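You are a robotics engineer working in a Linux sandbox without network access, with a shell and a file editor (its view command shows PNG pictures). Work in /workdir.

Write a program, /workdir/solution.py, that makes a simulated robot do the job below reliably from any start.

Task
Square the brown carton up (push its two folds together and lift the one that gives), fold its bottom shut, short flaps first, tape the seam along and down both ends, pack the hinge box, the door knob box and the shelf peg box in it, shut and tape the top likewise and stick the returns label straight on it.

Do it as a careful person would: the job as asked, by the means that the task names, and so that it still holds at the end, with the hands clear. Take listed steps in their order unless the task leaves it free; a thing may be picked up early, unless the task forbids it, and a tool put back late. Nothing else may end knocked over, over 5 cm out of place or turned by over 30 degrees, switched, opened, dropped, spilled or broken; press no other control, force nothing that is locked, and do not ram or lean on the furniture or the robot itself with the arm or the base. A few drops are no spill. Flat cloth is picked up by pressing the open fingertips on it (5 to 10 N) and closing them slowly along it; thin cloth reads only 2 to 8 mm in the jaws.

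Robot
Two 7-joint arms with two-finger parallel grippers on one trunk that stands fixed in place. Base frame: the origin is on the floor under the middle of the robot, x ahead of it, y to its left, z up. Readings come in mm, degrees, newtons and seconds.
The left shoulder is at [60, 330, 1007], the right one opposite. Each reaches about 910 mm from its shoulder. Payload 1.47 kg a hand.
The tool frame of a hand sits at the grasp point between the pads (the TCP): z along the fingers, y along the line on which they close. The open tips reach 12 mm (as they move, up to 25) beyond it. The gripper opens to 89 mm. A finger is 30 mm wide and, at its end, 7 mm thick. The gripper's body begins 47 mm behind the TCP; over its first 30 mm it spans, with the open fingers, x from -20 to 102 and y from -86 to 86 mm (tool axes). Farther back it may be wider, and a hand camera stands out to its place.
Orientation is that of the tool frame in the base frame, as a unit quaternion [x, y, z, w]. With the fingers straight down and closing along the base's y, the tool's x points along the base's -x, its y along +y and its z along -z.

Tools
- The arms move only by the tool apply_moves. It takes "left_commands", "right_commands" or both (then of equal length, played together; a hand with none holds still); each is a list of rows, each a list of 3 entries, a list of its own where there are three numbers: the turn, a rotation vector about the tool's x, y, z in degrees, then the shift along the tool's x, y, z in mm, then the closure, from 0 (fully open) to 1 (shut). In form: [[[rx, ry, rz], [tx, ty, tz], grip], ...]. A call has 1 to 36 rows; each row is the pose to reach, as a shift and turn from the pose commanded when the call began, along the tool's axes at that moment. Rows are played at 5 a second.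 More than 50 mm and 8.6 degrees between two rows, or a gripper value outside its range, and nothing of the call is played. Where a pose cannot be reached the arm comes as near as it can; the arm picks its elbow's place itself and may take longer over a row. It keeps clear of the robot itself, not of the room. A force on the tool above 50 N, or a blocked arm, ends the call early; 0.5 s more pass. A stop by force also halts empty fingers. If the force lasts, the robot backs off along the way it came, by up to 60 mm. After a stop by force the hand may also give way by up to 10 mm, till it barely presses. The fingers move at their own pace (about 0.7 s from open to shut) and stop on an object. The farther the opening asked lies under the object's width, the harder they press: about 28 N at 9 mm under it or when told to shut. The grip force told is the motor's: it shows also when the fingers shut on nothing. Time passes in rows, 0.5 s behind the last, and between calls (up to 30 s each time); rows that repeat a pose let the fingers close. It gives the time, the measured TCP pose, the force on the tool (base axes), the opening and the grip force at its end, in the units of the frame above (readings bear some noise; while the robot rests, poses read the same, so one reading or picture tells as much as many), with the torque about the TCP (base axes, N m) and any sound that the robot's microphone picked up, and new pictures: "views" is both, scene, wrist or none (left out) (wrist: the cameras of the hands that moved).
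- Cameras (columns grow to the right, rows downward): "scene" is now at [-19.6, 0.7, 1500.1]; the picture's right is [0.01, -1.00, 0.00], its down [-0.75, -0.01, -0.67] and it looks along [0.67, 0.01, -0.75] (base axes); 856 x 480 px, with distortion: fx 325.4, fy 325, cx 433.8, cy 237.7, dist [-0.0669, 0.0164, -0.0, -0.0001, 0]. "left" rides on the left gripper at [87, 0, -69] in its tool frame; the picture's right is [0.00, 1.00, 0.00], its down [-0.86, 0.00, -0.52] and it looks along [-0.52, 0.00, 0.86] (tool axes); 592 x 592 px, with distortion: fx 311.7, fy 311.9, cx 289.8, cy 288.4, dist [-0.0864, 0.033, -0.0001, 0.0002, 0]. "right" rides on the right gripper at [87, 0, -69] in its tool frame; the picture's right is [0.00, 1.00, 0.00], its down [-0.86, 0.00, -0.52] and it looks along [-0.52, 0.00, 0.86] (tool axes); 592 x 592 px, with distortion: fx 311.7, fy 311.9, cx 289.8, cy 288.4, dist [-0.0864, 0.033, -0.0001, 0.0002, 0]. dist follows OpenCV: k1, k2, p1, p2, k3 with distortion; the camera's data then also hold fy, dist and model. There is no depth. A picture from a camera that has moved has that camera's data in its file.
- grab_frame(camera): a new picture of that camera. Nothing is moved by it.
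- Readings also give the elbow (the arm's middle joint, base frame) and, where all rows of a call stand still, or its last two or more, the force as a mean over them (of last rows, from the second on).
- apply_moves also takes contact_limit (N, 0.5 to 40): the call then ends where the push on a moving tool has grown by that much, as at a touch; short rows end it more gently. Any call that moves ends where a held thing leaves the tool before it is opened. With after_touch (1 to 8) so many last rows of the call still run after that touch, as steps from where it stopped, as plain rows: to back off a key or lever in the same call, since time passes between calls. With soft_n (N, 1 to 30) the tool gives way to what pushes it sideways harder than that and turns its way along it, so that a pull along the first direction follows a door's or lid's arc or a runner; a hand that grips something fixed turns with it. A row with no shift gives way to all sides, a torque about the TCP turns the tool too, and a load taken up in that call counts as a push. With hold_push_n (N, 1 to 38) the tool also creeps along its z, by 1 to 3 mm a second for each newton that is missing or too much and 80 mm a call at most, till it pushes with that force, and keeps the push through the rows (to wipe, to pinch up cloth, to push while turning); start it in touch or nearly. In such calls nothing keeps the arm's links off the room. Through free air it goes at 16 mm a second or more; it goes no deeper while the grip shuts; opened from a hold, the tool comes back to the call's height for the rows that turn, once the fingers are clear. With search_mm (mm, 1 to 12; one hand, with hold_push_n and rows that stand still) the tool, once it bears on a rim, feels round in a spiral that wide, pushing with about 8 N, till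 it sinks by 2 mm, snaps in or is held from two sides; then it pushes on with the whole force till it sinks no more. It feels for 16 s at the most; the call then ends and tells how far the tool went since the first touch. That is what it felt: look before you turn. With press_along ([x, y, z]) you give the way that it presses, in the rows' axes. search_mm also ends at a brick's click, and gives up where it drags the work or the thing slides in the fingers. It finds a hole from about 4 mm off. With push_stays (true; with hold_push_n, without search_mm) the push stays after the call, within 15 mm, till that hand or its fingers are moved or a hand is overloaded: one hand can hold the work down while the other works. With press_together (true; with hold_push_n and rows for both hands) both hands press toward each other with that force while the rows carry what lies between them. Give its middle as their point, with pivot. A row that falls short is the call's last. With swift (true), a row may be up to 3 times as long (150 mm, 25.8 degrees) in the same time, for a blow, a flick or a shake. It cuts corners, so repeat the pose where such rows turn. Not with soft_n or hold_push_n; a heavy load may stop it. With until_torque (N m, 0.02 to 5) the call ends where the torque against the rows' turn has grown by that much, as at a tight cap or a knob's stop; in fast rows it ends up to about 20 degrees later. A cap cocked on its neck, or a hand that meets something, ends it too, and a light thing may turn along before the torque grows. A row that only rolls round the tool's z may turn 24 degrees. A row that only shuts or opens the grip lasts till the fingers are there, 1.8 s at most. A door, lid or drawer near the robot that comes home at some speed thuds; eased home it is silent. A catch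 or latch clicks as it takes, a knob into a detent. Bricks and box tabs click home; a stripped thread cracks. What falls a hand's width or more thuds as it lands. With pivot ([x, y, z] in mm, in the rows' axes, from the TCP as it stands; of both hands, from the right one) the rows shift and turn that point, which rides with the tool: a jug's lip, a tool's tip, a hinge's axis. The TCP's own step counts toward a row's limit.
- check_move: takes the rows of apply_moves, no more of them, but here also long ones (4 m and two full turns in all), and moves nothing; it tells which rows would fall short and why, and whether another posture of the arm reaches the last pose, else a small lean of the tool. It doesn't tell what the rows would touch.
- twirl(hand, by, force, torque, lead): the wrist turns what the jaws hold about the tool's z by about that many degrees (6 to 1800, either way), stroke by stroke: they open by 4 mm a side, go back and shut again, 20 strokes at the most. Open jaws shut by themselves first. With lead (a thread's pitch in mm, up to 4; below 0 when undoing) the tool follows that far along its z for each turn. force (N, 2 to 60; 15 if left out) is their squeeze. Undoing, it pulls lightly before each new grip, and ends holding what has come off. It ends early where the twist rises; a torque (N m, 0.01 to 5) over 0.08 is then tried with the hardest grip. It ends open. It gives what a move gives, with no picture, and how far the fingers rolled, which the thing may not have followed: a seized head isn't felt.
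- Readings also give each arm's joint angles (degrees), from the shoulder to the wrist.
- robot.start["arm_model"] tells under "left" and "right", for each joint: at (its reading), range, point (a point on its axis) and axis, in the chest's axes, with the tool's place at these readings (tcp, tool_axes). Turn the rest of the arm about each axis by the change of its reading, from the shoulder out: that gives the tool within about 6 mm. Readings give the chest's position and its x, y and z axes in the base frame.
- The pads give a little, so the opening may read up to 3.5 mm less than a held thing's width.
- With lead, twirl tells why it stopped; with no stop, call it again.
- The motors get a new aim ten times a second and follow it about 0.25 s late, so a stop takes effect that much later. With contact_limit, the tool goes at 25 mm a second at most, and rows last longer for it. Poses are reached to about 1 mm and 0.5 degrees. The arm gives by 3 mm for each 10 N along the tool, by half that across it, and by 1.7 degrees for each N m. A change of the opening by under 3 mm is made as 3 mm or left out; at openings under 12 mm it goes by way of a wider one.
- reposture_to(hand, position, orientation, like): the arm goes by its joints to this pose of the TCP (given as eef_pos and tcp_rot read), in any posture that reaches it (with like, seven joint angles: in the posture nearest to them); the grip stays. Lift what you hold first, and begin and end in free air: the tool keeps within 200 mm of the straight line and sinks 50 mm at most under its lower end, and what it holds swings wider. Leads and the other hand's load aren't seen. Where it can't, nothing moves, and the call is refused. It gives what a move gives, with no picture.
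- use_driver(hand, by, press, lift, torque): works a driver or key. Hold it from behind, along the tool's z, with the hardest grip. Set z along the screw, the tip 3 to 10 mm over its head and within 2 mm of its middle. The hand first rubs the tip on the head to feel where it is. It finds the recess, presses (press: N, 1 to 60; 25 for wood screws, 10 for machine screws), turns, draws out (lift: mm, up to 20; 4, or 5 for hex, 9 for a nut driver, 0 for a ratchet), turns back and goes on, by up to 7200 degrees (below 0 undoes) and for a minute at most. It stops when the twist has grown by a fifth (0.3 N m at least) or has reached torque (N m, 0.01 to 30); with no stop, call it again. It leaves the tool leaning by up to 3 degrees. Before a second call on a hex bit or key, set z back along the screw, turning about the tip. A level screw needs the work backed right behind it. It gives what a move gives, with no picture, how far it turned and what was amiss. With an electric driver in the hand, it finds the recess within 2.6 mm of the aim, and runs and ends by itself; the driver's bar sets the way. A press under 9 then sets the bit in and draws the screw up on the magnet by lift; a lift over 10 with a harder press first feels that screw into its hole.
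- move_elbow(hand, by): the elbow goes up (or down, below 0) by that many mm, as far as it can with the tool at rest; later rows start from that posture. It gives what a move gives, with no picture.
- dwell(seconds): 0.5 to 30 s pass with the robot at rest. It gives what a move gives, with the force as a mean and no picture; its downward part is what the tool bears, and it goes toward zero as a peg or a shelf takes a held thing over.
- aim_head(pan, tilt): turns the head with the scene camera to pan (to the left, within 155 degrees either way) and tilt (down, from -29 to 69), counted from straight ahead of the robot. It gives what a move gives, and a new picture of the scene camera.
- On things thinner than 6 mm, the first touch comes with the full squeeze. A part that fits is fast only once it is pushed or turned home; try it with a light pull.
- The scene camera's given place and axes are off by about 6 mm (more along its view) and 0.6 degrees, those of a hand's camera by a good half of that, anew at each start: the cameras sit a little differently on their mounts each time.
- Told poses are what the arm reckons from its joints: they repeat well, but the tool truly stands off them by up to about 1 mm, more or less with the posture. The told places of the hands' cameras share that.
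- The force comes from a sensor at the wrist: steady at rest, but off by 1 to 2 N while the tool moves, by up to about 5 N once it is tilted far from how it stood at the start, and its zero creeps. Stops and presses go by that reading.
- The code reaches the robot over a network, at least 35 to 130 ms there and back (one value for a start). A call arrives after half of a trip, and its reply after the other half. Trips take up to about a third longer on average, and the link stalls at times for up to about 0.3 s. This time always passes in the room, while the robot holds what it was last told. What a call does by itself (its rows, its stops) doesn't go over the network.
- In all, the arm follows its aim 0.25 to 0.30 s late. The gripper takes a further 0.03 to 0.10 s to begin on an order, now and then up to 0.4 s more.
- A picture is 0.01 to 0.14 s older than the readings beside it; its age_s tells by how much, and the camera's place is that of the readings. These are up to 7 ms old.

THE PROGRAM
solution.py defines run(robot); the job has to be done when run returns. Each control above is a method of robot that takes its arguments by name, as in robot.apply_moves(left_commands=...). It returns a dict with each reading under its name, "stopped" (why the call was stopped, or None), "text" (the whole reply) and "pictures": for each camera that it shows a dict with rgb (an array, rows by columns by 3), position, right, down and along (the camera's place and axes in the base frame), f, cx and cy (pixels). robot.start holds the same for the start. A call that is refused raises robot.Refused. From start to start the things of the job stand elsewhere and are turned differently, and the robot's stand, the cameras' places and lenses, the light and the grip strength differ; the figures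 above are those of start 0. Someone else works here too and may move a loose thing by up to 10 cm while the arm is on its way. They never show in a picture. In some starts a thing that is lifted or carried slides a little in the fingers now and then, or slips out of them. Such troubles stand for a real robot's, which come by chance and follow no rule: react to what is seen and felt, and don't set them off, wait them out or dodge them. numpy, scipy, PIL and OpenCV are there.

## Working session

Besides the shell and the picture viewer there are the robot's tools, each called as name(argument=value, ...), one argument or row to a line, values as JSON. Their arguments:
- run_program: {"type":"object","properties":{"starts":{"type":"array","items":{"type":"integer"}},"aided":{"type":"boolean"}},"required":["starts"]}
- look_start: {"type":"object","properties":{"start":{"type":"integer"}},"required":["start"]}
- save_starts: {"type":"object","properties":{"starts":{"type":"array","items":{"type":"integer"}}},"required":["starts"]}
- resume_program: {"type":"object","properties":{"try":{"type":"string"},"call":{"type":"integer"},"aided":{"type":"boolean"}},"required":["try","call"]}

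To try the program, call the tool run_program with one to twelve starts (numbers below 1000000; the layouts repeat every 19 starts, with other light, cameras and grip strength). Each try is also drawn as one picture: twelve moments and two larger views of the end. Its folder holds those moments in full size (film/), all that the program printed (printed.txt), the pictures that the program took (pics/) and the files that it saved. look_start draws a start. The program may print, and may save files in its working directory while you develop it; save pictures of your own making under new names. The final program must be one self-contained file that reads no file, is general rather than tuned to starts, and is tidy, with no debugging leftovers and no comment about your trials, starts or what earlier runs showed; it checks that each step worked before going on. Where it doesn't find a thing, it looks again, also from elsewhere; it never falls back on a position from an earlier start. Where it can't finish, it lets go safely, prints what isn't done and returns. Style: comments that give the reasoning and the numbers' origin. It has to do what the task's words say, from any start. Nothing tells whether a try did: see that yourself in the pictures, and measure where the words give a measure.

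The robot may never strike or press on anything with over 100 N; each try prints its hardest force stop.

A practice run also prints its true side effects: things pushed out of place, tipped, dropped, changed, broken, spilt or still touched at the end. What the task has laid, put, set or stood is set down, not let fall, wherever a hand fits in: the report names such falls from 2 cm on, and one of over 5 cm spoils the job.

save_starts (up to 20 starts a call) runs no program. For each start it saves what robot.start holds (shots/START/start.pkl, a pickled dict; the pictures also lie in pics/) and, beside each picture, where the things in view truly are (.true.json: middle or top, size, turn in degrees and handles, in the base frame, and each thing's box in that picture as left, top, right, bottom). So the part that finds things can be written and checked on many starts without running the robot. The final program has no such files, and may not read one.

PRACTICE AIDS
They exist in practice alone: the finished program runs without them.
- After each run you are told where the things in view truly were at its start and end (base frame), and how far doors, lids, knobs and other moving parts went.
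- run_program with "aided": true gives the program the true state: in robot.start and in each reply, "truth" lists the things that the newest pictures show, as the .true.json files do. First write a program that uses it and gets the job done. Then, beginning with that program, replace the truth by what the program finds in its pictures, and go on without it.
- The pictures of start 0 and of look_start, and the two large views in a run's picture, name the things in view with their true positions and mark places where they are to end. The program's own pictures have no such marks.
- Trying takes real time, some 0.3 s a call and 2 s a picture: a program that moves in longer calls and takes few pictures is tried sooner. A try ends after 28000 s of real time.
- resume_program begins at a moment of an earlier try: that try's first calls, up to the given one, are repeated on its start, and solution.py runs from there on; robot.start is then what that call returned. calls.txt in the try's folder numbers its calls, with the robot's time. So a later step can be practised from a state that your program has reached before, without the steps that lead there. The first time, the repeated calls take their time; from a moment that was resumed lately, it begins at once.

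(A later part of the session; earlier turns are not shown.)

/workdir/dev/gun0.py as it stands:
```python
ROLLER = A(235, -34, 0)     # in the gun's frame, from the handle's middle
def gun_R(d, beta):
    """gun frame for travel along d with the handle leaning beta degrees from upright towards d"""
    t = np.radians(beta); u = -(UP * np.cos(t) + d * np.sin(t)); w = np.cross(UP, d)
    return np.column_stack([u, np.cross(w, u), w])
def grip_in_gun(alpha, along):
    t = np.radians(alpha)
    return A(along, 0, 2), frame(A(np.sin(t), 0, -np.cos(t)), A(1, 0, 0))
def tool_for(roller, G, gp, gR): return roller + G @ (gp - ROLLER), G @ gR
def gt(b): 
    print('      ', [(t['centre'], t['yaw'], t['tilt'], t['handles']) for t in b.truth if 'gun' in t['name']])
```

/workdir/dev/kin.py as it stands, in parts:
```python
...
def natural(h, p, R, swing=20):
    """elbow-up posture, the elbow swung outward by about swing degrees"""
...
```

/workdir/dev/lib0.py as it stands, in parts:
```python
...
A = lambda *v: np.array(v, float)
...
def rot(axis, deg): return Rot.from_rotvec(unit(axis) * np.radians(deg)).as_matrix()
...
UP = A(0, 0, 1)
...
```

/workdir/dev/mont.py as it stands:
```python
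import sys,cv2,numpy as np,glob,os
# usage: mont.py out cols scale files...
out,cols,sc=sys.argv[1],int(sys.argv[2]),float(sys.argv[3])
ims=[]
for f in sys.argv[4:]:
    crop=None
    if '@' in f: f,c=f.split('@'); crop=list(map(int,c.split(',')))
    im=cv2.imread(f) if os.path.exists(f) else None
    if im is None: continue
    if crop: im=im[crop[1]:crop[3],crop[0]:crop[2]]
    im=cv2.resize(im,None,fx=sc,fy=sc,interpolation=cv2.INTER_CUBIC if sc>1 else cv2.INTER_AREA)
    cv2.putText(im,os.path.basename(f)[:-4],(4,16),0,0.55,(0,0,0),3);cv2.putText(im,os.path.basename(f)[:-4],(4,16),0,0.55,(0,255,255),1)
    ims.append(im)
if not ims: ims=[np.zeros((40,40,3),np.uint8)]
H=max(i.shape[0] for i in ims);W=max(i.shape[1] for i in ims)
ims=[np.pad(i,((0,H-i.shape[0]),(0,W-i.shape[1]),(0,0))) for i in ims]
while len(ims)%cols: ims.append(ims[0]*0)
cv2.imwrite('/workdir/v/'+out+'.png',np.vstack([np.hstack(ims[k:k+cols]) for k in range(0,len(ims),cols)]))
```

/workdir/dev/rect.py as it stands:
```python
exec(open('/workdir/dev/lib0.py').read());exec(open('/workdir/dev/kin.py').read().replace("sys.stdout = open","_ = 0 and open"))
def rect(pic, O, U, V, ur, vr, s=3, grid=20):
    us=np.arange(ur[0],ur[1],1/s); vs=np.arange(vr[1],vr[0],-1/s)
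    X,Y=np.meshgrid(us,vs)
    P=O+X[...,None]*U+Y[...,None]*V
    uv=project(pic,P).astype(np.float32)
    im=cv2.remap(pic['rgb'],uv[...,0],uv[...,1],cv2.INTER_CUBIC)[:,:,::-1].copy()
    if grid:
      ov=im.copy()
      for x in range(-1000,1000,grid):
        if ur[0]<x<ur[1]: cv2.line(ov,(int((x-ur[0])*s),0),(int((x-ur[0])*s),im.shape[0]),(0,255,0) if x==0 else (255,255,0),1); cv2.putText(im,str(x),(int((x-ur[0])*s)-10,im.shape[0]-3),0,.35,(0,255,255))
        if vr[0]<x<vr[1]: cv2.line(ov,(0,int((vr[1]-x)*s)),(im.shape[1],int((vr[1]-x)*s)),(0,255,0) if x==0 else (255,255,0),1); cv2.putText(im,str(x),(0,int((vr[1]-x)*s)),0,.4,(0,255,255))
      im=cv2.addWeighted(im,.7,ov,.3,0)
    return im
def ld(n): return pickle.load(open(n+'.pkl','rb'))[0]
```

View /workdir/v/a.png

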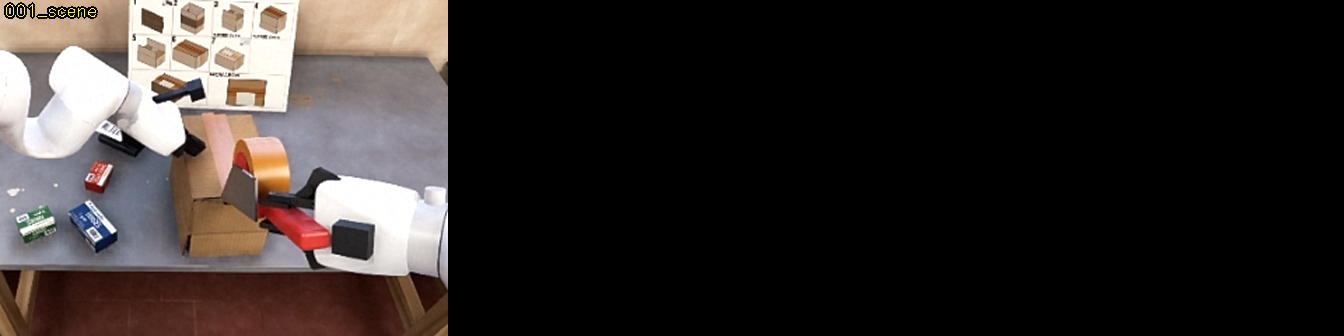

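```bash
cd /workdir/dev; cat > off.py <<'E'
exec(open('/workdir/dev/rect.py').read()); exec(open('/workdir/dev/gun0.py').read())
E
cat > t1.py <<'E'
exec(open('off.py').read())
for f in ('030_start0/006_scene','031_start0/001_scene'):
  p,T=pickle.load(open(f'../runs/{f}.pkl','rb'))
  for t in T:
    if 'gun' in t['name']:
        c,h=A(*t['centre']),A(*t['handles'][0]); v=h-c; print(t, np.degrees(np.arctan2(-v[0],v[2])))
gp,gR=grip_in_gun(47,35)
for W in ((560,-100),(590,-100),(620,-100),(570,-190),(620,-50)):
  for yaw in (-30,-15,0,15,30):
    e=rot(UP,yaw)@A(1,0,0); o=[]
    for top in (899,828):
      for s,z,be in ((135,-55,8),(128,10,15),(-130,10,46),(-128,-60,48)):
        p,R=tool_for(A(*W,top)+e*s+UP*z,gun_R(-e,be),gp,gR)
        q,err=natural('right',p,R); o.append(f"{q[3]:4.0f}{'!' if err>1 else ' '}")
    print(W,yaw,*o)
E
python3 t1.py
cd ../runs/030_start0; python3 ../../dev/mont.py a 2 3 004_left.png@300,130,520,340 005_left.png@370,130,590,340 003_left.png@180,130,400,340
```

```text
{'name': 'red tape gun', 'centre': [421.0, -163.0, 1044.0], 'size': [307.0, 125.0, 58.0], 'yaw': 6.0, 'tilt': 90, 'foot_top_z': [893.0, 1194.0], 'handles': [[342.0, -172.0, 1095.0]]} 57.154941697222235
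{'name': 'red tape gun', 'centre': [383.0, -167.0, 1031.0], 'size': [307.0, 125.0, 58.0], 'yaw': 6.0, 'tilt': 90, 'foot_top_z': [892.0, 1170.0], 'handles': [[296.0, -176.0, 1070.0]]} 65.85445803957835
(560, -100) -30  104   108   133   151   109   114   144   150 
(560, -100) -15   91    97   170   172    96   104   177   176 
(560, -100) 0   75    84   170   161    82    92   178   177 
(560, -100) 15   54    68   163   175    65    79   173   171 
(560, -100) 30   27!   45   147   156    39    62   155   161 
(590, -100) -30   97   101   131   143   102   108   143   149 
(590, -100) -15   82    89   167   173    88    97   173   174 
(590, -100) 0   62    74   166   174    71    84   172   174 
(590, -100) 15   24!   54   159   170    48    68   168   174 
(590, -100) 30   20!   29!  143   152    25!   44   150   156 
(620, -100) -30   89    94   129   142    94   101   141   147 
(620, -100) -15   71    80   163   170    79    89   170   171 
(620, -100) 0   44    62   162   168    57    74   167   169 
(620, -100) 15   28!   23!  155   164    27!   53   162   168 
(620, -100) 30   22!   22!  139   147    21!   31!  146   151 
(570, -190) -30  101   105   145   162   106   113   161   169 
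(570, -190) -15   87    94   174   170    94   102   171   175 
(570, -190) 0   71    81   169   173    79    90   170   167 
(570, -190) 15   51    65   155   166    63    77   164   171 
(570, -190) 30   13!   42   137   146    39    61   144   150 
(620, -50) -30   88    92   135   130    94   100   130   135 
(620, -50) -15   70    78   158   160    77    87   160   162 
(620, -50) 0   38    59   157   160    54    71   160   161 
(620, -50) 15   17!   18!  155   164    21!   48   162   167 
(620, -50) 30   21!   28!  142   150    26!   25!  148   153 
```

View /workdir/v/a.png

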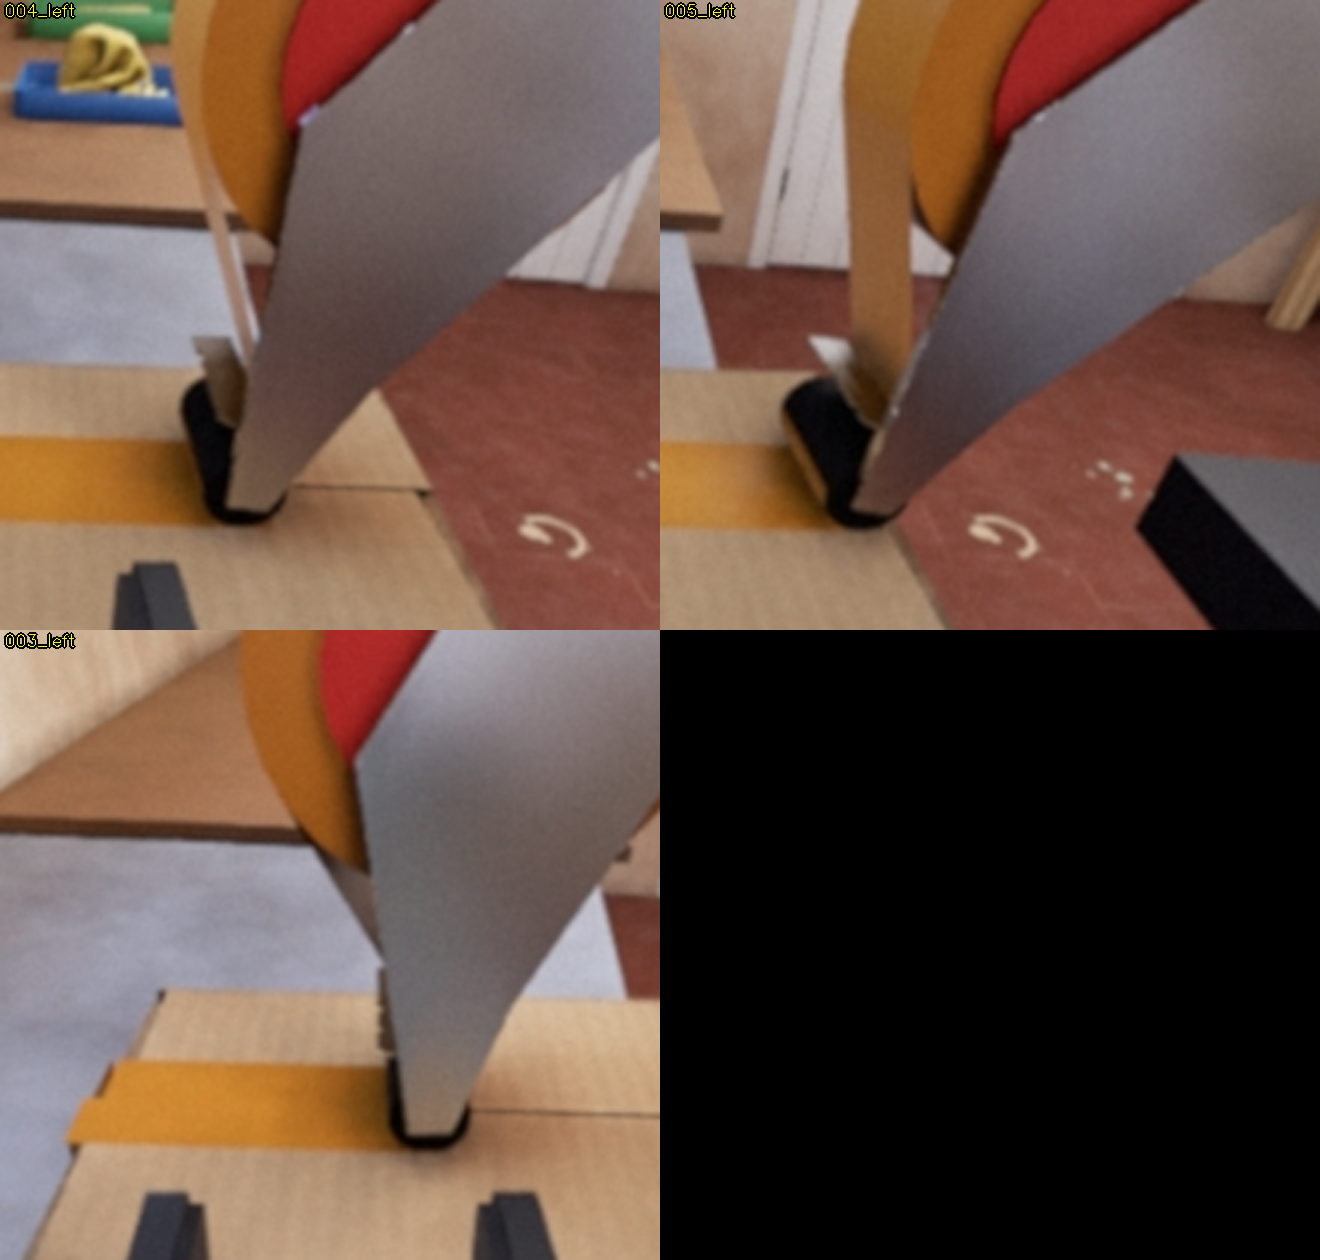

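```bash
cd /workdir/dev; ls; echo; cat mk.sh L M; echo; cat lib0.py
```

```text
L
M
e1.py
e10.py
e11.py
e12.py
e2.py
e3.py
e4.py
e5.py
e6.py
e7.py
e8.py
e9.py
gripview.py
gun0.py
kin.py
km.py
lay.py
lib0.py
mk.sh
mont.py
off.py
rect.py
s1.py
t1.py

#!/bin/bash
cd /workdir/dev; cat "$@" > ../solution.py
#!/bin/bash
cd /workdir; d=$(ls -dt runs/* | head -1); echo $d; cat $d/log.txt | cut -c1-${1:-220}
#!/bin/bash
# M cols scale crop [pattern]
cd /workdir; cd $(ls -dt runs/* | head -1); python3 ../../dev/mont.py a $1 $2 $(ls ${4:-0*_scene.png} | sed "s/\$/${3:+@$3}/")

import numpy as np, cv2, pickle, json, time
from scipy.spatial.transform import Rotation as Rot
np.set_printoptions(precision=1, suppress=True, linewidth=200)
A = lambda *v: np.array(v, float)
def unit(v):
    v = np.asarray(v, float); return v / np.linalg.norm(v)
def rot(axis, deg): return Rot.from_rotvec(unit(axis) * np.radians(deg)).as_matrix()
def frame(z, x):
    """tool orientation with fingers along z and camera side towards x"""
    z = unit(z); x = np.asarray(x, float); x = unit(x - z * (x @ z))
    return np.column_stack([x, np.cross(z, x), z])
UP = A(0, 0, 1)
DOWN = frame(-UP, A(-1, 0, 0))
def angle(Ra, Rb): return np.degrees(Rot.from_matrix(Ra.T @ Rb).magnitude())
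class Bot:
    def __init__(s, robot):
        s.r = robot; s.last = robot.start
        s.cmd = {h: s.pose(h) for h in ('left', 'right')}
        s.grip = {h: (0.0 if s.last[h + '_width'] > 85 else 1.0) for h in ('left', 'right')}
        s.n = 0
    def pose(s, h): return np.array(s.last[h + '_eef_pos'], float), Rot.from_quat(s.last[h + '_tcp_rot']).as_matrix()
    def force(s, h): return np.array(s.last[h + '_ft_force'], float)
    def moment(s, h): return np.array(s.last[h + '_moment'], float)
    def width(s, h): return s.last[h + '_width']
    def rows(s, h, poses):
        p0, R0 = s.cmd[h]
        return [[np.degrees(Rot.from_matrix(R0.T @ R).as_rotvec()).round(3).tolist(), (R0.T @ (p - p0)).round(2).tolist(), float(g)] for p, R, g in poses]
    def play(s, paths, views=None, **kw):
        n = max(len(v) for v in paths.values())
        paths = {h: list(v) + [v[-1]] * (n - len(v)) for h, v in paths.items()}
        for k in range(0, n, 36):
            args = {h + '_commands': s.rows(h, v[k:k + 36]) for h, v in paths.items()}
            if views and k + 36 >= n: args['views'] = views
            s.last = s.r.apply_moves(**args, **kw)
            for h, v in paths.items():
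                p, R, g = v[k:k + 36][-1]
                s.grip[h] = g
                pm, Rm = s.pose(h)
                s.cmd[h] = (p, R)
                if not s.last['stopped'] and 'hold_push_n' not in kw and 'soft_n' not in kw and (np.linalg.norm(pm - p) > 12 + 1.3 * np.linalg.norm(s.force(h)) or angle(R, Rm) > 10):
                    print('SHORT', h, pm - p, angle(R, Rm), s.q(h), s.last['text'][:300]); raise SystemExit
                if s.last['stopped'] or np.linalg.norm(pm - p) > 12 + 1.3 * np.linalg.norm(s.force(h)) or angle(R, Rm) > 8 or 'hold_push_n' in kw or 'soft_n' in kw: s.cmd[h] = (pm, Rm)
            if s.last['stopped']:
                print('STOP', s.last['stopped'][:90])
                if 'contact_limit' not in kw: raise SystemExit
                break
        return s.last
    def line(s, a, b, step=45, turn=8, n=1):
        n = max(n, int(np.ceil(max(np.linalg.norm(b[0] - a[0]) / step, angle(a[1], b[1]) / turn))))
        rv = Rot.from_matrix(a[1].T @ b[1]).as_rotvec()
        return [(a[0] + (b[0] - a[0]) * t, a[1] @ Rot.from_rotvec(rv * t).as_matrix(), b[2]) for t in np.arange(1, n + 1) / n]
    def path(s, h, *way, step=45, turn=8):
        cur = (*s.cmd[h], s.grip[h]); out = []
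        for w in way:
            w = tuple(w) + (None,) * (3 - len(w))
            w = tuple(c if v is None else v for c, v in zip(cur, w))
            w = (np.asarray(w[0], float), w[1], w[2])
            out += s.line(cur, w, step, turn); cur = w
        return out
    def go(s, h, p=None, R=None, g=None, step=45, turn=8, **kw):
        return s.play({h: s.path(h, (p, R, g), step=step, turn=turn)}, **kw)
    def go2(s, l, r, step=45, turn=8, **kw):
        P = {'left': s.path('left', l, step=step, turn=turn), 'right': s.path('right', r, step=step, turn=turn)}
        n = max(len(v) for v in P.values())
        return s.play({h: s.line((*s.cmd[h], 0), v[-1], n=n) for h, v in P.items()}, **kw)
    def snap(s, cam, name=None):
        rep = s.r.grab_frame(camera=cam)
        pic = rep['pictures'][cam]
        s.n += 1
        name = name or f'{s.n:03d}_{cam}'
        cv2.imwrite(name + '.png', pic['rgb'][:, :, ::-1])
        pickle.dump((pic, rep.get('truth')), open(name + '.pkl', 'wb'))
        s.truth = rep.get('truth')
        return pic
    def say(s, tag, hands=('left', 'right')):
        print(tag, f"t={s.last['time_s']}", *[f"| {h[0]} p={s.pose(h)[0]} e={s.pose(h)[0]-s.cmd[h][0]} F={s.force(h)}" + (f" w={s.width(h)}" if 0.3 < s.width(h) < 88 else '') for h in hands])
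def look_pose(target, direction, dist, xside):
    """tool pose whose camera looks along direction at target from dist"""
    d = unit(direction)
    Rc = frame(d, xside)           # z along view, x towards picture top
    a = np.arcsin(0.52)
    R = Rc @ rot([0, 1, 0], np.degrees(a))
    cam = np.asarray(target, float) - d * dist
    return cam - R @ A(87, 0, -69), R
```

```bash
cd /workdir/dev; cat kin.py; echo ------; cat gun0.py; echo -----; cat off.py; echo ----; cat lay.py
```

```text
# ---- arm model
JP = np.array([[0, 0, 0], [0, 0, 0], [0, 0, 293], [52.5, 0, 293], [-25, 0, 635.5], [-25, 0, 635.5], [-101, 0, 732.5]], float)
JT = A(-101, 0, 882.3)
QLO = A(-175, -116, -175, -3, -175, -95, -175); QHI = A(175, 118, 175, 181, 175, 178, 175)
SIDE = {'left': 1, 'right': -1}
def _r(ax, a):
    c, s = np.cos(a), np.sin(a)
    return np.array([[c, -s, 0], [s, c, 0], [0, 0, 1.]]) if ax == 2 else np.array([[c, 0, s], [0, 1, 0], [-s, 0, c]])
def fk(h, q):
    sg = SIDE[h]; R = np.eye(3); t = A(60, 330 * sg, 1007); P = []; W = []
    for i in range(7):
        P.append(R @ JP[i] + t)
        if i % 2: W.append(R[:, 1].copy()); Ri = _r(1, np.radians(q[i]))
        else: W.append(-sg * R[:, 2]); Ri = _r(2, -sg * np.radians(q[i]))
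        t = R @ (JP[i] - Ri @ JP[i]) + t; R = R @ Ri
    return R @ JT + t, R * A(-1, -1, 1), np.array(P), np.array(W)
def ik(h, p, R, q0, qref=None, it=60):
    q = np.array(q0, float)
    for k in range(it):
        pc, Rc, P, W = fk(h, q)
        e = np.r_[(p - pc) / 300, Rot.from_matrix(R @ Rc.T).as_rotvec()]
        J = np.vstack([np.cross(W, pc - P).T / 300, W.T])
        Ji = J.T @ np.linalg.inv(J @ J.T + 1e-3 * np.eye(6))
        dq = np.degrees(Ji @ e)
        if qref is not None and k < it - 15:
            dq += (np.eye(7) - Ji @ J) @ (qref - q) * 0.2
        elif np.abs(e).max() < 2e-4: break
        m = np.abs(dq).max()
        q = np.clip(q + dq * min(1, 20 / max(m, 1e-9)), QLO + 2, QHI - 2)
    pc, Rc, P, W = fk(h, q)
    return q, np.linalg.norm(p - pc) + 5 * angle(R, Rc)
def natural(h, p, R, swing=20):
    """elbow-up posture, the elbow swung outward by about swing degrees"""
    sg = SIDE[h]; w = p - 247 * R[:, 2] - A(60, 330 * sg, 1007)
    az = -sg * np.degrees(np.arctan2(w[1], w[0]))
    best = None
    for q5, q6 in ((0, 60), (60, 50), (-60, 50), (0, -20)):
        for q7 in (-120, 0, 120):
            ref = A(az - swing, 20, swing, 90, 0, 50, 0)
            q, e = ik(h, p, R, A(az - swing, 20, swing, 90, q5, q6, q7), None, 40)
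            c = e * 50 + np.abs((q - ref) * A(1, .3, 1, 0, .4, .2, .2)).sum() + 3 * np.maximum(0, np.abs(q[[4, 6]]) - 140).sum()
            if best is None or c < best[0]: best = (c, q, e)
    return best[1], best[2]
def _repost(s, h, p, R, like=None):
    if like is None:
        like, e = natural(h, p, R)
        if e > 2: print('IK residual', h, e)
    try:
        s.last = s.r.reposture_to(hand=h, position=[float(v) for v in p], orientation=Rot.from_matrix(R).as_quat().tolist(), like=[float(v) for v in like])
    except s.r.Refused as e:
        print('REFUSED', e); raise
    s.cmd[h] = (np.array(p, float), R) if not s.last['stopped'] else s.pose(h)
    if s.last['stopped']: print('STOPPED', s.last['stopped'])
    return True
Bot.repost = _repost
Bot.q = lambda s, h: np.array(s.last[h + '_joint angles'])
def project(pic, X):
    X = np.asarray(X, float); d = X - pic['position']
    z = d @ pic['along']; x = d @ pic['right'] / z; y = d @ pic['down'] / z
    k1, k2, p1, p2, k3 = pic['dist']; r2 = x * x + y * y; k = 1 + r2 * (k1 + r2 * (k2 + r2 * k3))
    return np.stack([pic['f'] * (x * k + 2 * p1 * x * y + p2 * (r2 + 2 * x * x)) + pic['cx'], pic['fy'] * (y * k + p1 * (r2 + 2 * y * y) + 2 * p2 * x * y) + pic['cy']], -1)
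def rays(pic, uv):
    K = np.array([[pic['f'], 0, pic['cx']], [0, pic['fy'], pic['cy']], [0, 0, 1]])
    n = cv2.undistortPoints(np.asarray(uv, float).reshape(-1, 1, 2), K, np.asarray(pic['dist'])).reshape(-1, 2)
    return n[:, :1] * pic['right'] + n[:, 1:] * pic['down'] + pic['along']
def on_plane(pic, uv, z):
    d = rays(pic, uv); return pic['position'] + d * ((z - pic['position'][2]) / d[:, 2])[:, None]
def show(b, tag='', cam='scene', name=None):
    b.snap(cam, name)
    T = {t['name']: t for t in b.truth or []}
    out = []
    if 'brown carton' in T: t = T['brown carton']; out.append(f"C {t['centre']} y{t['yaw']} t{t['tilt']}")
    th = [T[f'brown carton {w} wall']['now'] if w != 'back' else 180 - T['brown carton back wall']['now'] for w in ('left', 'right', 'back') if f'brown carton {w} wall' in T]
    if th: out.append(f'th={th[0]:.1f}')
    for e in ('bottom', 'top'):
        out.append(e[0] + ':' + ' '.join(f"{w[0].upper()}{T[f'brown carton {w} {e} flap']['now']:.0f}" for w in ('left', 'right', 'front', 'back') if f'brown carton {w} {e} flap' in T))
    if 'red tape gun' in T: t = T['red tape gun']; out.append(f"gun {t['centre']} y{t['yaw']} t{t['tilt']}")
    print('   ', tag, f'[{b.n}]', '; '.join(out).replace('.0', ''))
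FW = frame(-UP, A(1, 0, 0))
def tip(p, R, L=25.5): return np.asarray(p, float) - L * R[:, 2]
def lean(deg_y, x=A(1, 0, 0)):
    t = np.radians(deg_y); return frame(A(0, np.sin(t), -np.cos(t)), x)
import sys
sys.stdout = open('log.txt', 'w', buffering=1)
def G(w): return 1 - w / 88.8
def arc(p, R, centre, axis, deg, shift=A(0, 0, 0), n=None, g=1):
    n = n or int(abs(deg) / 5) + 1
    return [(centre + rot(axis, deg * t) @ (p - centre) + shift * t, rot(axis, deg * t) @ R, g) for t in np.arange(1, n + 1) / n]
def carton(b):
    T = {t['name']: t for t in b.truth}
    t = T['brown carton inside']; return A(*t['top']), t['yaw']
def flap_pose(hinge, out, phi, r, lam):
    """shut fingers, camera outward, on the outer face of a flap folded by phi"""
    t, l = np.radians(phi), np.radians(lam)
    along = UP * np.cos(t) - out * np.sin(t); nrm = out * np.cos(t) + UP * np.sin(t)
    R = frame(-UP * np.cos(l) - out * np.sin(l), out)
    return tip(hinge + r * along + nrm * (2 + 13 * abs(nrm @ R[:, 0])), R), R, 1
------
ROLLER = A(235, -34, 0)     # in the gun's frame, from the handle's middle
def gun_R(d, beta):
    """gun frame for travel along d with the handle leaning beta degrees from upright towards d"""
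    t = np.radians(beta); u = -(UP * np.cos(t) + d * np.sin(t)); w = np.cross(UP, d)
    return np.column_stack([u, np.cross(w, u), w])
def grip_in_gun(alpha, along):
    t = np.radians(alpha)
    return A(along, 0, 2), frame(A(np.sin(t), 0, -np.cos(t)), A(1, 0, 0))
def tool_for(roller, G, gp, gR): return roller + G @ (gp - ROLLER), G @ gR
def gt(b): 
    print('      ', [(t['centre'], t['yaw'], t['tilt'], t['handles']) for t in b.truth if 'gun' in t['name']])
-----
exec(open('/workdir/dev/rect.py').read()); exec(open('/workdir/dev/gun0.py').read())
----
import json,glob,numpy as np,cv2
def things(s):
    T={}
    import pickle
    for f in sorted(glob.glob(f'/workdir/runs/02[45]_start{s+19}/*.pkl')):
        for t in pickle.load(open(f,'rb'))[1]: T.setdefault(t['name'],t)
    for f in sorted(glob.glob(f'/workdir/shots/{s}/pics/*.true.json')):
        d=json.load(open(f)); d=d if isinstance(d,list) else d.get('things',d)
        for t in d: T.setdefault(t['name'],t)
    return T
if __name__=='__main__':
  ims=[]
  k=0.29
  for s in range(19):
    T=things(s); im=np.full((230,380,3),255,np.uint8)
    P=lambda x,y:(int(150-y*k),int(230-(x-330)*k))
    def box(c,l,w,yaw,col,off=0):
        a=np.radians(yaw);u=np.array([np.cos(a),np.sin(a)]);v=np.array([-u[1],u[0]]);c=np.array(c[:2])+off*u
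        cv2.polylines(im,[np.array([P(*(c+i*u*l/2+j*v*w/2)) for i,j in((1,1),(1,-1),(-1,-1),(-1,1))])],True,col,1)
    for y in range(-700,501,100): cv2.line(im,P(330,y),P(1100,y),(235,235,235) if y else (190,190,190))
    for x in range(400,1101,100): cv2.line(im,P(x,600),P(x,-800),(235,235,235) if x!=600 else (190,190,190))
    o=[]
    for n,col in(('hinge box',(255,0,0)),('door knob box',(0,160,0)),('shelf peg box',(0,0,255)),('returns label',(0,0,0)),('carton leaflet',(150,150,150)),('label feeder',(0,0,0))):
        if n in T: t=T[n]; box(t['centre'],*t['size'][:2],t['yaw'],col)
    t=T['brown carton']; box(t['centre'],370,251,t['yaw'],(0,120,180),75); o.append(f"C{t['centre'][:2]} {t['yaw']}")
    if 'red tape gun' in T:
        t=T['red tape gun']; box(t['centre'],320,110,t['yaw'],(200,0,200)); o.append(f"G{t['centre'][:2]} {t['yaw']}")
        cv2.line(im,P(t['centre'][0]-207,500),P(t['centre'][0]-207,-800),(0,200,200))
    t=T.get('returns label'); o.append(t and f"L{t['centre'][:2]} {t['yaw']}")
    t=T.get('carton leaflet'); o.append(t and f"P{t['centre'][:2]} {t['yaw']} {t['size']}")
    print(s,*o)
    cv2.putText(im,str(s),(4,18),0,.6,(0,0,0),2); cv2.rectangle(im,(0,0),(379,229),(0,0,0)); ims.append(im)
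  ims.append(ims[0]*0+255)
  cv2.imwrite('/workdir/v/lay.png',np.vstack([np.hstack(ims[i:i+4]) for i in range(0,20,4)]))
```

```bash
cd /workdir/dev; for f in e5 e6 e8 e9 e10 e11 e12; do echo "#### $f"; cat $f.py; done
```

```text
#### e5
def run(robot):
    b = Bot(robot)
    XL = A(-1, 0, 0)
    b.go2((A(500, 50, 1000), None, 1), (A(550, -400, 1000), None, 1))
    RR = lean(8); RL = lean(-7, XL)
    b.repost('right', A(600, -450, 950), RR)
    b.go2((tip(A(629, -30, 800), RL), RL), (tip(A(629, -430, 800), RR),)); print(b.q('left'), b.q('right'))
    b.go2((tip(A(629, -30, 730), RL),), (tip(A(629, -430, 730), RR),), step=15)
    for h in SIDE:
        b.go(h, b.cmd[h][0] - A(0, 0, 15), step=1.5, contact_limit=2)
        b.go(h, b.cmd[h][0] + A(0, 0, 0.5 if h == 'left' else 8.5))
    b.go('left', b.cmd['left'][0] + A(0, -7, 0), step=3)
    b.go('right', b.cmd['right'][0] + A(0, 30, 0), step=3, contact_limit=3); b.say('right in')
    tl = b.pose('left')[0] + 25.5 * RL[:, 2]; tr = b.pose('right')[0] + 25.5 * RR[:, 2]
    for th, d, ll, rl, dn in ((2, 8, 7, 8, 0), (3.2, 12, 7, 8, 0), (3.5, 22, 7, 8, 0), (8, 20, 7, 8, 0), (13, 13, 7, 8, 0), (20, 9, 7, 8, 0), (30, 7, 7, 10, 1), (40, 5, 10, 15, 3), (50, 3, 18, 20, 5), (60, 2, 28, 25, 8), (75, 1, 38, 30, 10), (88, 0, 45, 35, 12), (96, 0, 48, 35, 12)):
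        t = np.radians(th)
        RL, RR = lean(-ll, XL), lean(rl)
        b.go2((tip(tl + A(0, -d, 7 * np.sin(np.radians(ll)) - .8), RL), RL), (tip(tr + A(0, d + 150 * (1 - np.cos(t)), 150 * np.sin(t) - 5.2) - dn * A(0, -np.cos(t), np.sin(t)), RR), RR), step=3, turn=3)
        if th in (8, 50, 96): b.say(f'th {th}'); show(b)
    b.go('right', b.cmd['right'][0] + A(0, -90, -25), step=8); b.say('rel'); show(b)
    b.go('right', b.cmd['right'][0] + A(0, -60, 0), step=8); b.say('rel'); show(b)
    b.go2((b.cmd['left'][0] + A(0, 40, 200),), (b.cmd['right'][0] + A(0, -20, 100),))
    robot.dwell(seconds=10); show(b)
#### e6
def run(robot):
    b = Bot(robot)
    R = frame(A(1, -.8, 0), A(-1, -1, 0)); p = A(508, -190, 821); T = rot([0, 1, 0], 28)
    print(natural('left', p, R))
    b.go2((A(480, -60, 1000),), (A(500, -450, 1000), FW))
    b.go('left', p - 60 * R[:, 2] + A(0, 0, 120), T @ R); print(b.q('left'))
    b.go('left', p - 60 * T @ R[:, 2], g=G(36)); b.snap('left'); b.go('left', p, step=15); b.say('at', ['left']); print(b.q('left'))
    b.go('left', p + A(0, 0, 20), g=1, step=5); b.go('left'); b.say('pinch', ['left']); show(b)
    way = []
    for a in range(10, 91, 5):
        Q = rot([0, 1, 0], a)
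        z = 720 - (Q @ A(244, 0, -99))[2] + 12 * np.sin(np.radians(a)) ** .5
        way.append((A(510 + 140 * a / 90, -190, z), rot([0, 1, 0], max(a, 28)) @ R, 1))
    b.play({'left': way[:9]}); show(b); print(b.q('left'))
    b.play({'left': way[9:]}); show(b); print(b.q('left'))
    b.go('left', A(650, -190, 964), step=4); b.say('down', ['left']); show(b)
    RR = frame(A(0, 1, -1), A(0, 1, 1)); pr = A(650 - 104, -222, 964)
    b.go('right', pr + A(0, -60, 80), RR, G(40)); b.snap('right'); b.go('right', pr + A(0, -20, 40)); b.go('right', pr, step=15); print(b.q('right'))
    b.go('right', g=1); b.go('right'); b.say('pinch'); show(b)
    pl = b.cmd['left'][0]
    def shear(th):
        t, t0 = np.radians(th), np.radians(42)
        d = 150 * A(np.sin(t) - np.sin(t0), np.cos(t0) - np.cos(t), 0)
        return (pl + d * A(.3, .5, 0), b.cmd['left'][1], 1), (pr - d * A(.7, .5, 0), RR, 1)
    cur = 42
    for th in (60, 90, 110, 125, 140, 115, 90):
        w = [shear(t) for t in np.linspace(cur, th, 7)[1:]]; cur = th
        b.play({'left': [x[0] for x in w], 'right': [x[1] for x in w]}); b.say(f'th {th}'); show(b)
    b.go('right', g=G(40)); b.go('right'); b.go('right', pr + A(0, -150, 100)); show(b)
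#### e8
def run(robot):
    b = Bot(robot); show(b)
    c, yaw = carton(b); print(c, yaw)
    out = {'left': A(0, 1, 0), 'right': A(0, -1, 0)}
    hinge = {h: A(c[0], c[1], 894) + out[h] * 112 for h in out}
    at = lambda h, a: flap_pose(hinge[h], out[h], a, 56, np.interp(a, [115, 160], [20, 8]))
    b.go2(*[(at(h, 70)[0] + A(0, 0, 50), at(h, 70)[1]) for h in out])
    b.go2(*[at(h, 70) for h in out], step=20)
    for a0, a1 in ((70, 110), (110, 140), (140, 150), (150, 158), (158, 120), (120, 80), (80, 120), (120, 160), (160, 168), (168, 120), (120, 80)):
        b.play({h: [at(h, a) for a in np.linspace(a0, a1, 6)[1:]] for h in out}); b.say(f'phi {a1}')
        if a1 in (150, 158, 80, 168): show(b)
    b.go2(*[(b.cmd[h][0] + A(0, 0, 160) + 40 * out[h],) for h in out]); show(b)
#### e9
def hold_pose(hinge, out, phi, r, w, lam, camx):
    """open fingers across the seam; the outer finger on the flap"""
    t = np.radians(phi); e = np.cross(UP, out)
    along = UP * np.cos(t) - out * np.sin(t); nrm = out * np.cos(t) + UP * np.sin(t)
    R = frame(-UP * np.cos(np.radians(lam)) + A(1, 0, 0) * np.sin(np.radians(lam)), camx)
    return tip(hinge + r * along + 2 * nrm - out * (w / 2) + UP * 15 * np.sin(np.radians(lam)), R), R, G(w)
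def run(robot):
    b = Bot(robot)
    c = A(588, -199, 0)
    R = frame(A(0, -.8, -1), A(0, -1, 0))
    b.go('right', A(500, -480, 1080), FW, 1); b.repost('left', A(665, -95, 1050), R); b.go('left', g=G(40)); print(b.q('left'))
    b.go('left', A(665, -135, 968), step=20); b.go('left', g=1); b.go('left'); b.say('pinch')
    goal = A(580, -150, 0)
    b.play({'left': arc(*b.cmd['left'], c, UP, 90, goal - c)}); show(b)
    b.go('left', g=G(34)); b.go('left', b.cmd['left'][0] + A(0, 0, 90)); show(b)
    c, yaw = carton(b); print(c, yaw)
    oL, oR = A(0, 1, 0), A(0, -1, 0)
    L = lambda a: hold_pose(A(c[0] - 75, c[1] + 77, 897), oL, a, 57, 34, 15, A(-1, 0, 0))
    Rr = lambda a: flap_pose(A(c[0] + 5, c[1] - 77, 897), oR, a, 52, 35)
    print(natural('left', *L(0)[:2]))
    b.repost('left', L(-8)[0] + A(0, 0, 80), L(-8)[1])
    b.go('right', Rr(-20)[0] + A(0, 0, 60), Rr(-20)[1]); print(b.q('left'), b.q('right'))
    b.go2(L(-8), Rr(-12), step=15); show(b)
    cur = (-8, -12)
    for nxt in ((0, 0), (15, 15), (40, 45), (45, 90), (70, 94), (90, 94), (97, 94)):
        s = np.linspace(cur, nxt, 7)[1:]; cur = nxt
        b.play({'left': [L(a) for a in s[:, 0]], 'right': [Rr(a) for a in s[:, 1]]}); b.say(f'{nxt}'); show(b)
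    b.go('right', b.cmd['right'][0] + A(0, -60, 100)); b.go('left', b.cmd['left'][0] - A(0, 0, 4)); b.say('held'); show(b)
    b.go('right', A(560, -480, 1000), FW)
    Gm = rot(UP, 10); H = A(573, -589, 749)
    gp, gR = grip_in_gun(47, 35)
    p, R = H + Gm @ gp, Gm @ gR
    b.go('right', p + A(0, 0, 150), R); print(b.q('right'))
    b.go('right', p + A(0, 0, 20), g=.4); b.go('right', p - A(0, 0, 6), step=2, contact_limit=2); b.say('at', ['right'])
    b.go('right', g=1); b.go('right'); b.say('grip', ['right'])
    gp = Gm.T @ (b.pose('right')[0] - H); print(gp)
    b.go('right', p + A(0, 0, 50), step=8); b.go('right', p + A(0, 0, 280), step=25)
    p2, R2 = tool_for(A(c[0] + 112 + 12 + 25, -400, 900), gun_R(A(-1, 0, 0), 10), gp, gR)
    b.go('right', p2, R2, step=20, turn=5); b.say('up'); print(b.q('right')); show(b); gt(b); b.snap('right'); b.snap('left')
#### e10
def run(robot):
    b = Bot(robot); b.grip['left'] = G(34)
    b.go('left', b.cmd['left'][0] - A(0, 0, 8)); b.say('hold'); show(b)
    c, yaw = carton(b); c[2] = 899
    e = rot(UP, yaw) @ A(1, 0, 0); d = -e
    gp, gR = A(36.9, .7, .9), grip_in_gun(47, 35)[1]
    at = lambda s, z, beta: (*tool_for(c + e * s + UP * z, gun_R(d, beta), gp, gR), 1)
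    b.go('right', *at(100, 70, 30), step=25, turn=5); print(b.q('right'))
    b.go('right', *at(140, 0, 15), step=20, turn=4)
    b.go('right', *at(140, -55, 8), step=15); b.say('out'); print(b.q('right')); b.snap('right'); gt(b)
    def rep(tag): b.say(tag); print('    M', b.moment('right').round(2).tolist(), b.last['text'][-200:].replace('\n', ' ') if 'sound' in b.last['text'] else ''); b.snap('right')
    for s in (130, 126, 122, 118, 114):
        b.go('right', *at(s, -55, 8), step=4); b.say(f's {s}')
    for z in (-35, -15, 0):
        b.go('right', *at(116, z, 8), step=5); rep(f'z {z}')
    b.play({'right': [at(114 + 3 * np.cos(t), 3 * np.sin(t), 8 + 5 * t) for t in np.linspace(0, np.pi / 2, 8)]}); rep('edge')
    for s, be in ((90, 20), (50, 25), (0, 25)):
        b.go('right', *at(s, 3, be), step=6); rep(f's {s}')
    show(b)
#### e11
def run(robot):
    b = Bot(robot); b.grip['left'] = G(34)
    c, yaw = A(581, -144, 899), 6
    e = rot(UP, yaw) @ A(1, 0, 0); d = -e
    gp, gR = A(36.9, .7, .9), grip_in_gun(47, 35)[1]
    at = lambda s, z, beta: (*tool_for(c + e * s + UP * z, gun_R(d, beta), gp, gR), 1)
    b.cmd['right'] = at(50, 3, 25)[:2]
    b.go('left', b.cmd['left'][0] + A(-40, 60, 80)); show(b); b.say('off')
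    b.go('left', A(480, 100, 1050))
    p, R = look_pose(A(620, -144, 900), A(0.15, -1, -.7), 300, UP)
    b.repost('left', p, R); b.snap('left')
    def rep(tag): b.say(tag, ['right']); print('    M', b.moment('right').round(2).tolist(), b.last['text'][-200:].replace('\n', ' ') if 'sound' in b.last['text'] else ''); b.snap('left')
    for s, be in ((0, 30), (-50, 40), (-100, 45)):
        b.go('right', *at(s, 4, be), step=6); rep(f's {s}')
    show(b)
#### e12
def run(robot):
    b = Bot(robot); b.grip['left'] = G(34)
    c, yaw = A(581, -144, 899), 6
    e = rot(UP, yaw) @ A(1, 0, 0); d = -e; l = np.cross(UP, e)
    gp, gR = A(36.9, .7, .9), grip_in_gun(47, 35)[1]
    at = lambda s, z, beta: (*tool_for(c + e * s + UP * z, gun_R(d, beta), gp, gR), 1)
    b.cmd['right'] = at(-100, 4, 45)[:2]
    R = frame(-l - UP * .9, UP)
    p = tip(c + l * 42 + UP * 11, R)
    b.go('left', p + A(0, 20, 40), R, 1); b.go('left', p - A(0, 0, 12), step=8); b.say('hold'); print(b.q('left'), b.q('right'))
    def rep(tag, pic=True):
        b.say(tag); print('    M', b.moment('right').round(2).tolist(), b.q('right'), b.last['text'][-200:].replace('\n', ' ') if 'sound' in b.last['text'] else '')
        if pic: show(b)
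    b.go('right', *at(-112, 4, 48), step=6)
    b.play({'right': [at(-112 - 7 * np.sin(t), -3 + 7 * np.cos(t), 48 + 3 * t) for t in np.linspace(0, np.pi / 2, 8)]}); rep('edge')
    for z in (-20, -40, -60):
        b.go('right', *at(-119, z, 52), step=5); rep(f'z {z}', z == -60)
    for be in (46, 40, 34, 28, 22):
        b.go('right', *at(-119, -60, be), turn=2); rep(f'beta {be}', be == 22)
    b.go('right', *at(-125, -70, 22), step=4); rep('pull', 0)
    b.go('right', *at(-135, -70, 22), step=4); rep('pull', 0)
    b.go('right', *at(-160, -70, 22), step=6); rep('pull')
    b.go('right', *at(-160, 50, 30), step=15); rep('up')
    b.go('right', b.cmd['right'][0] + A(60, -200, 0), step=25); rep('away')
```

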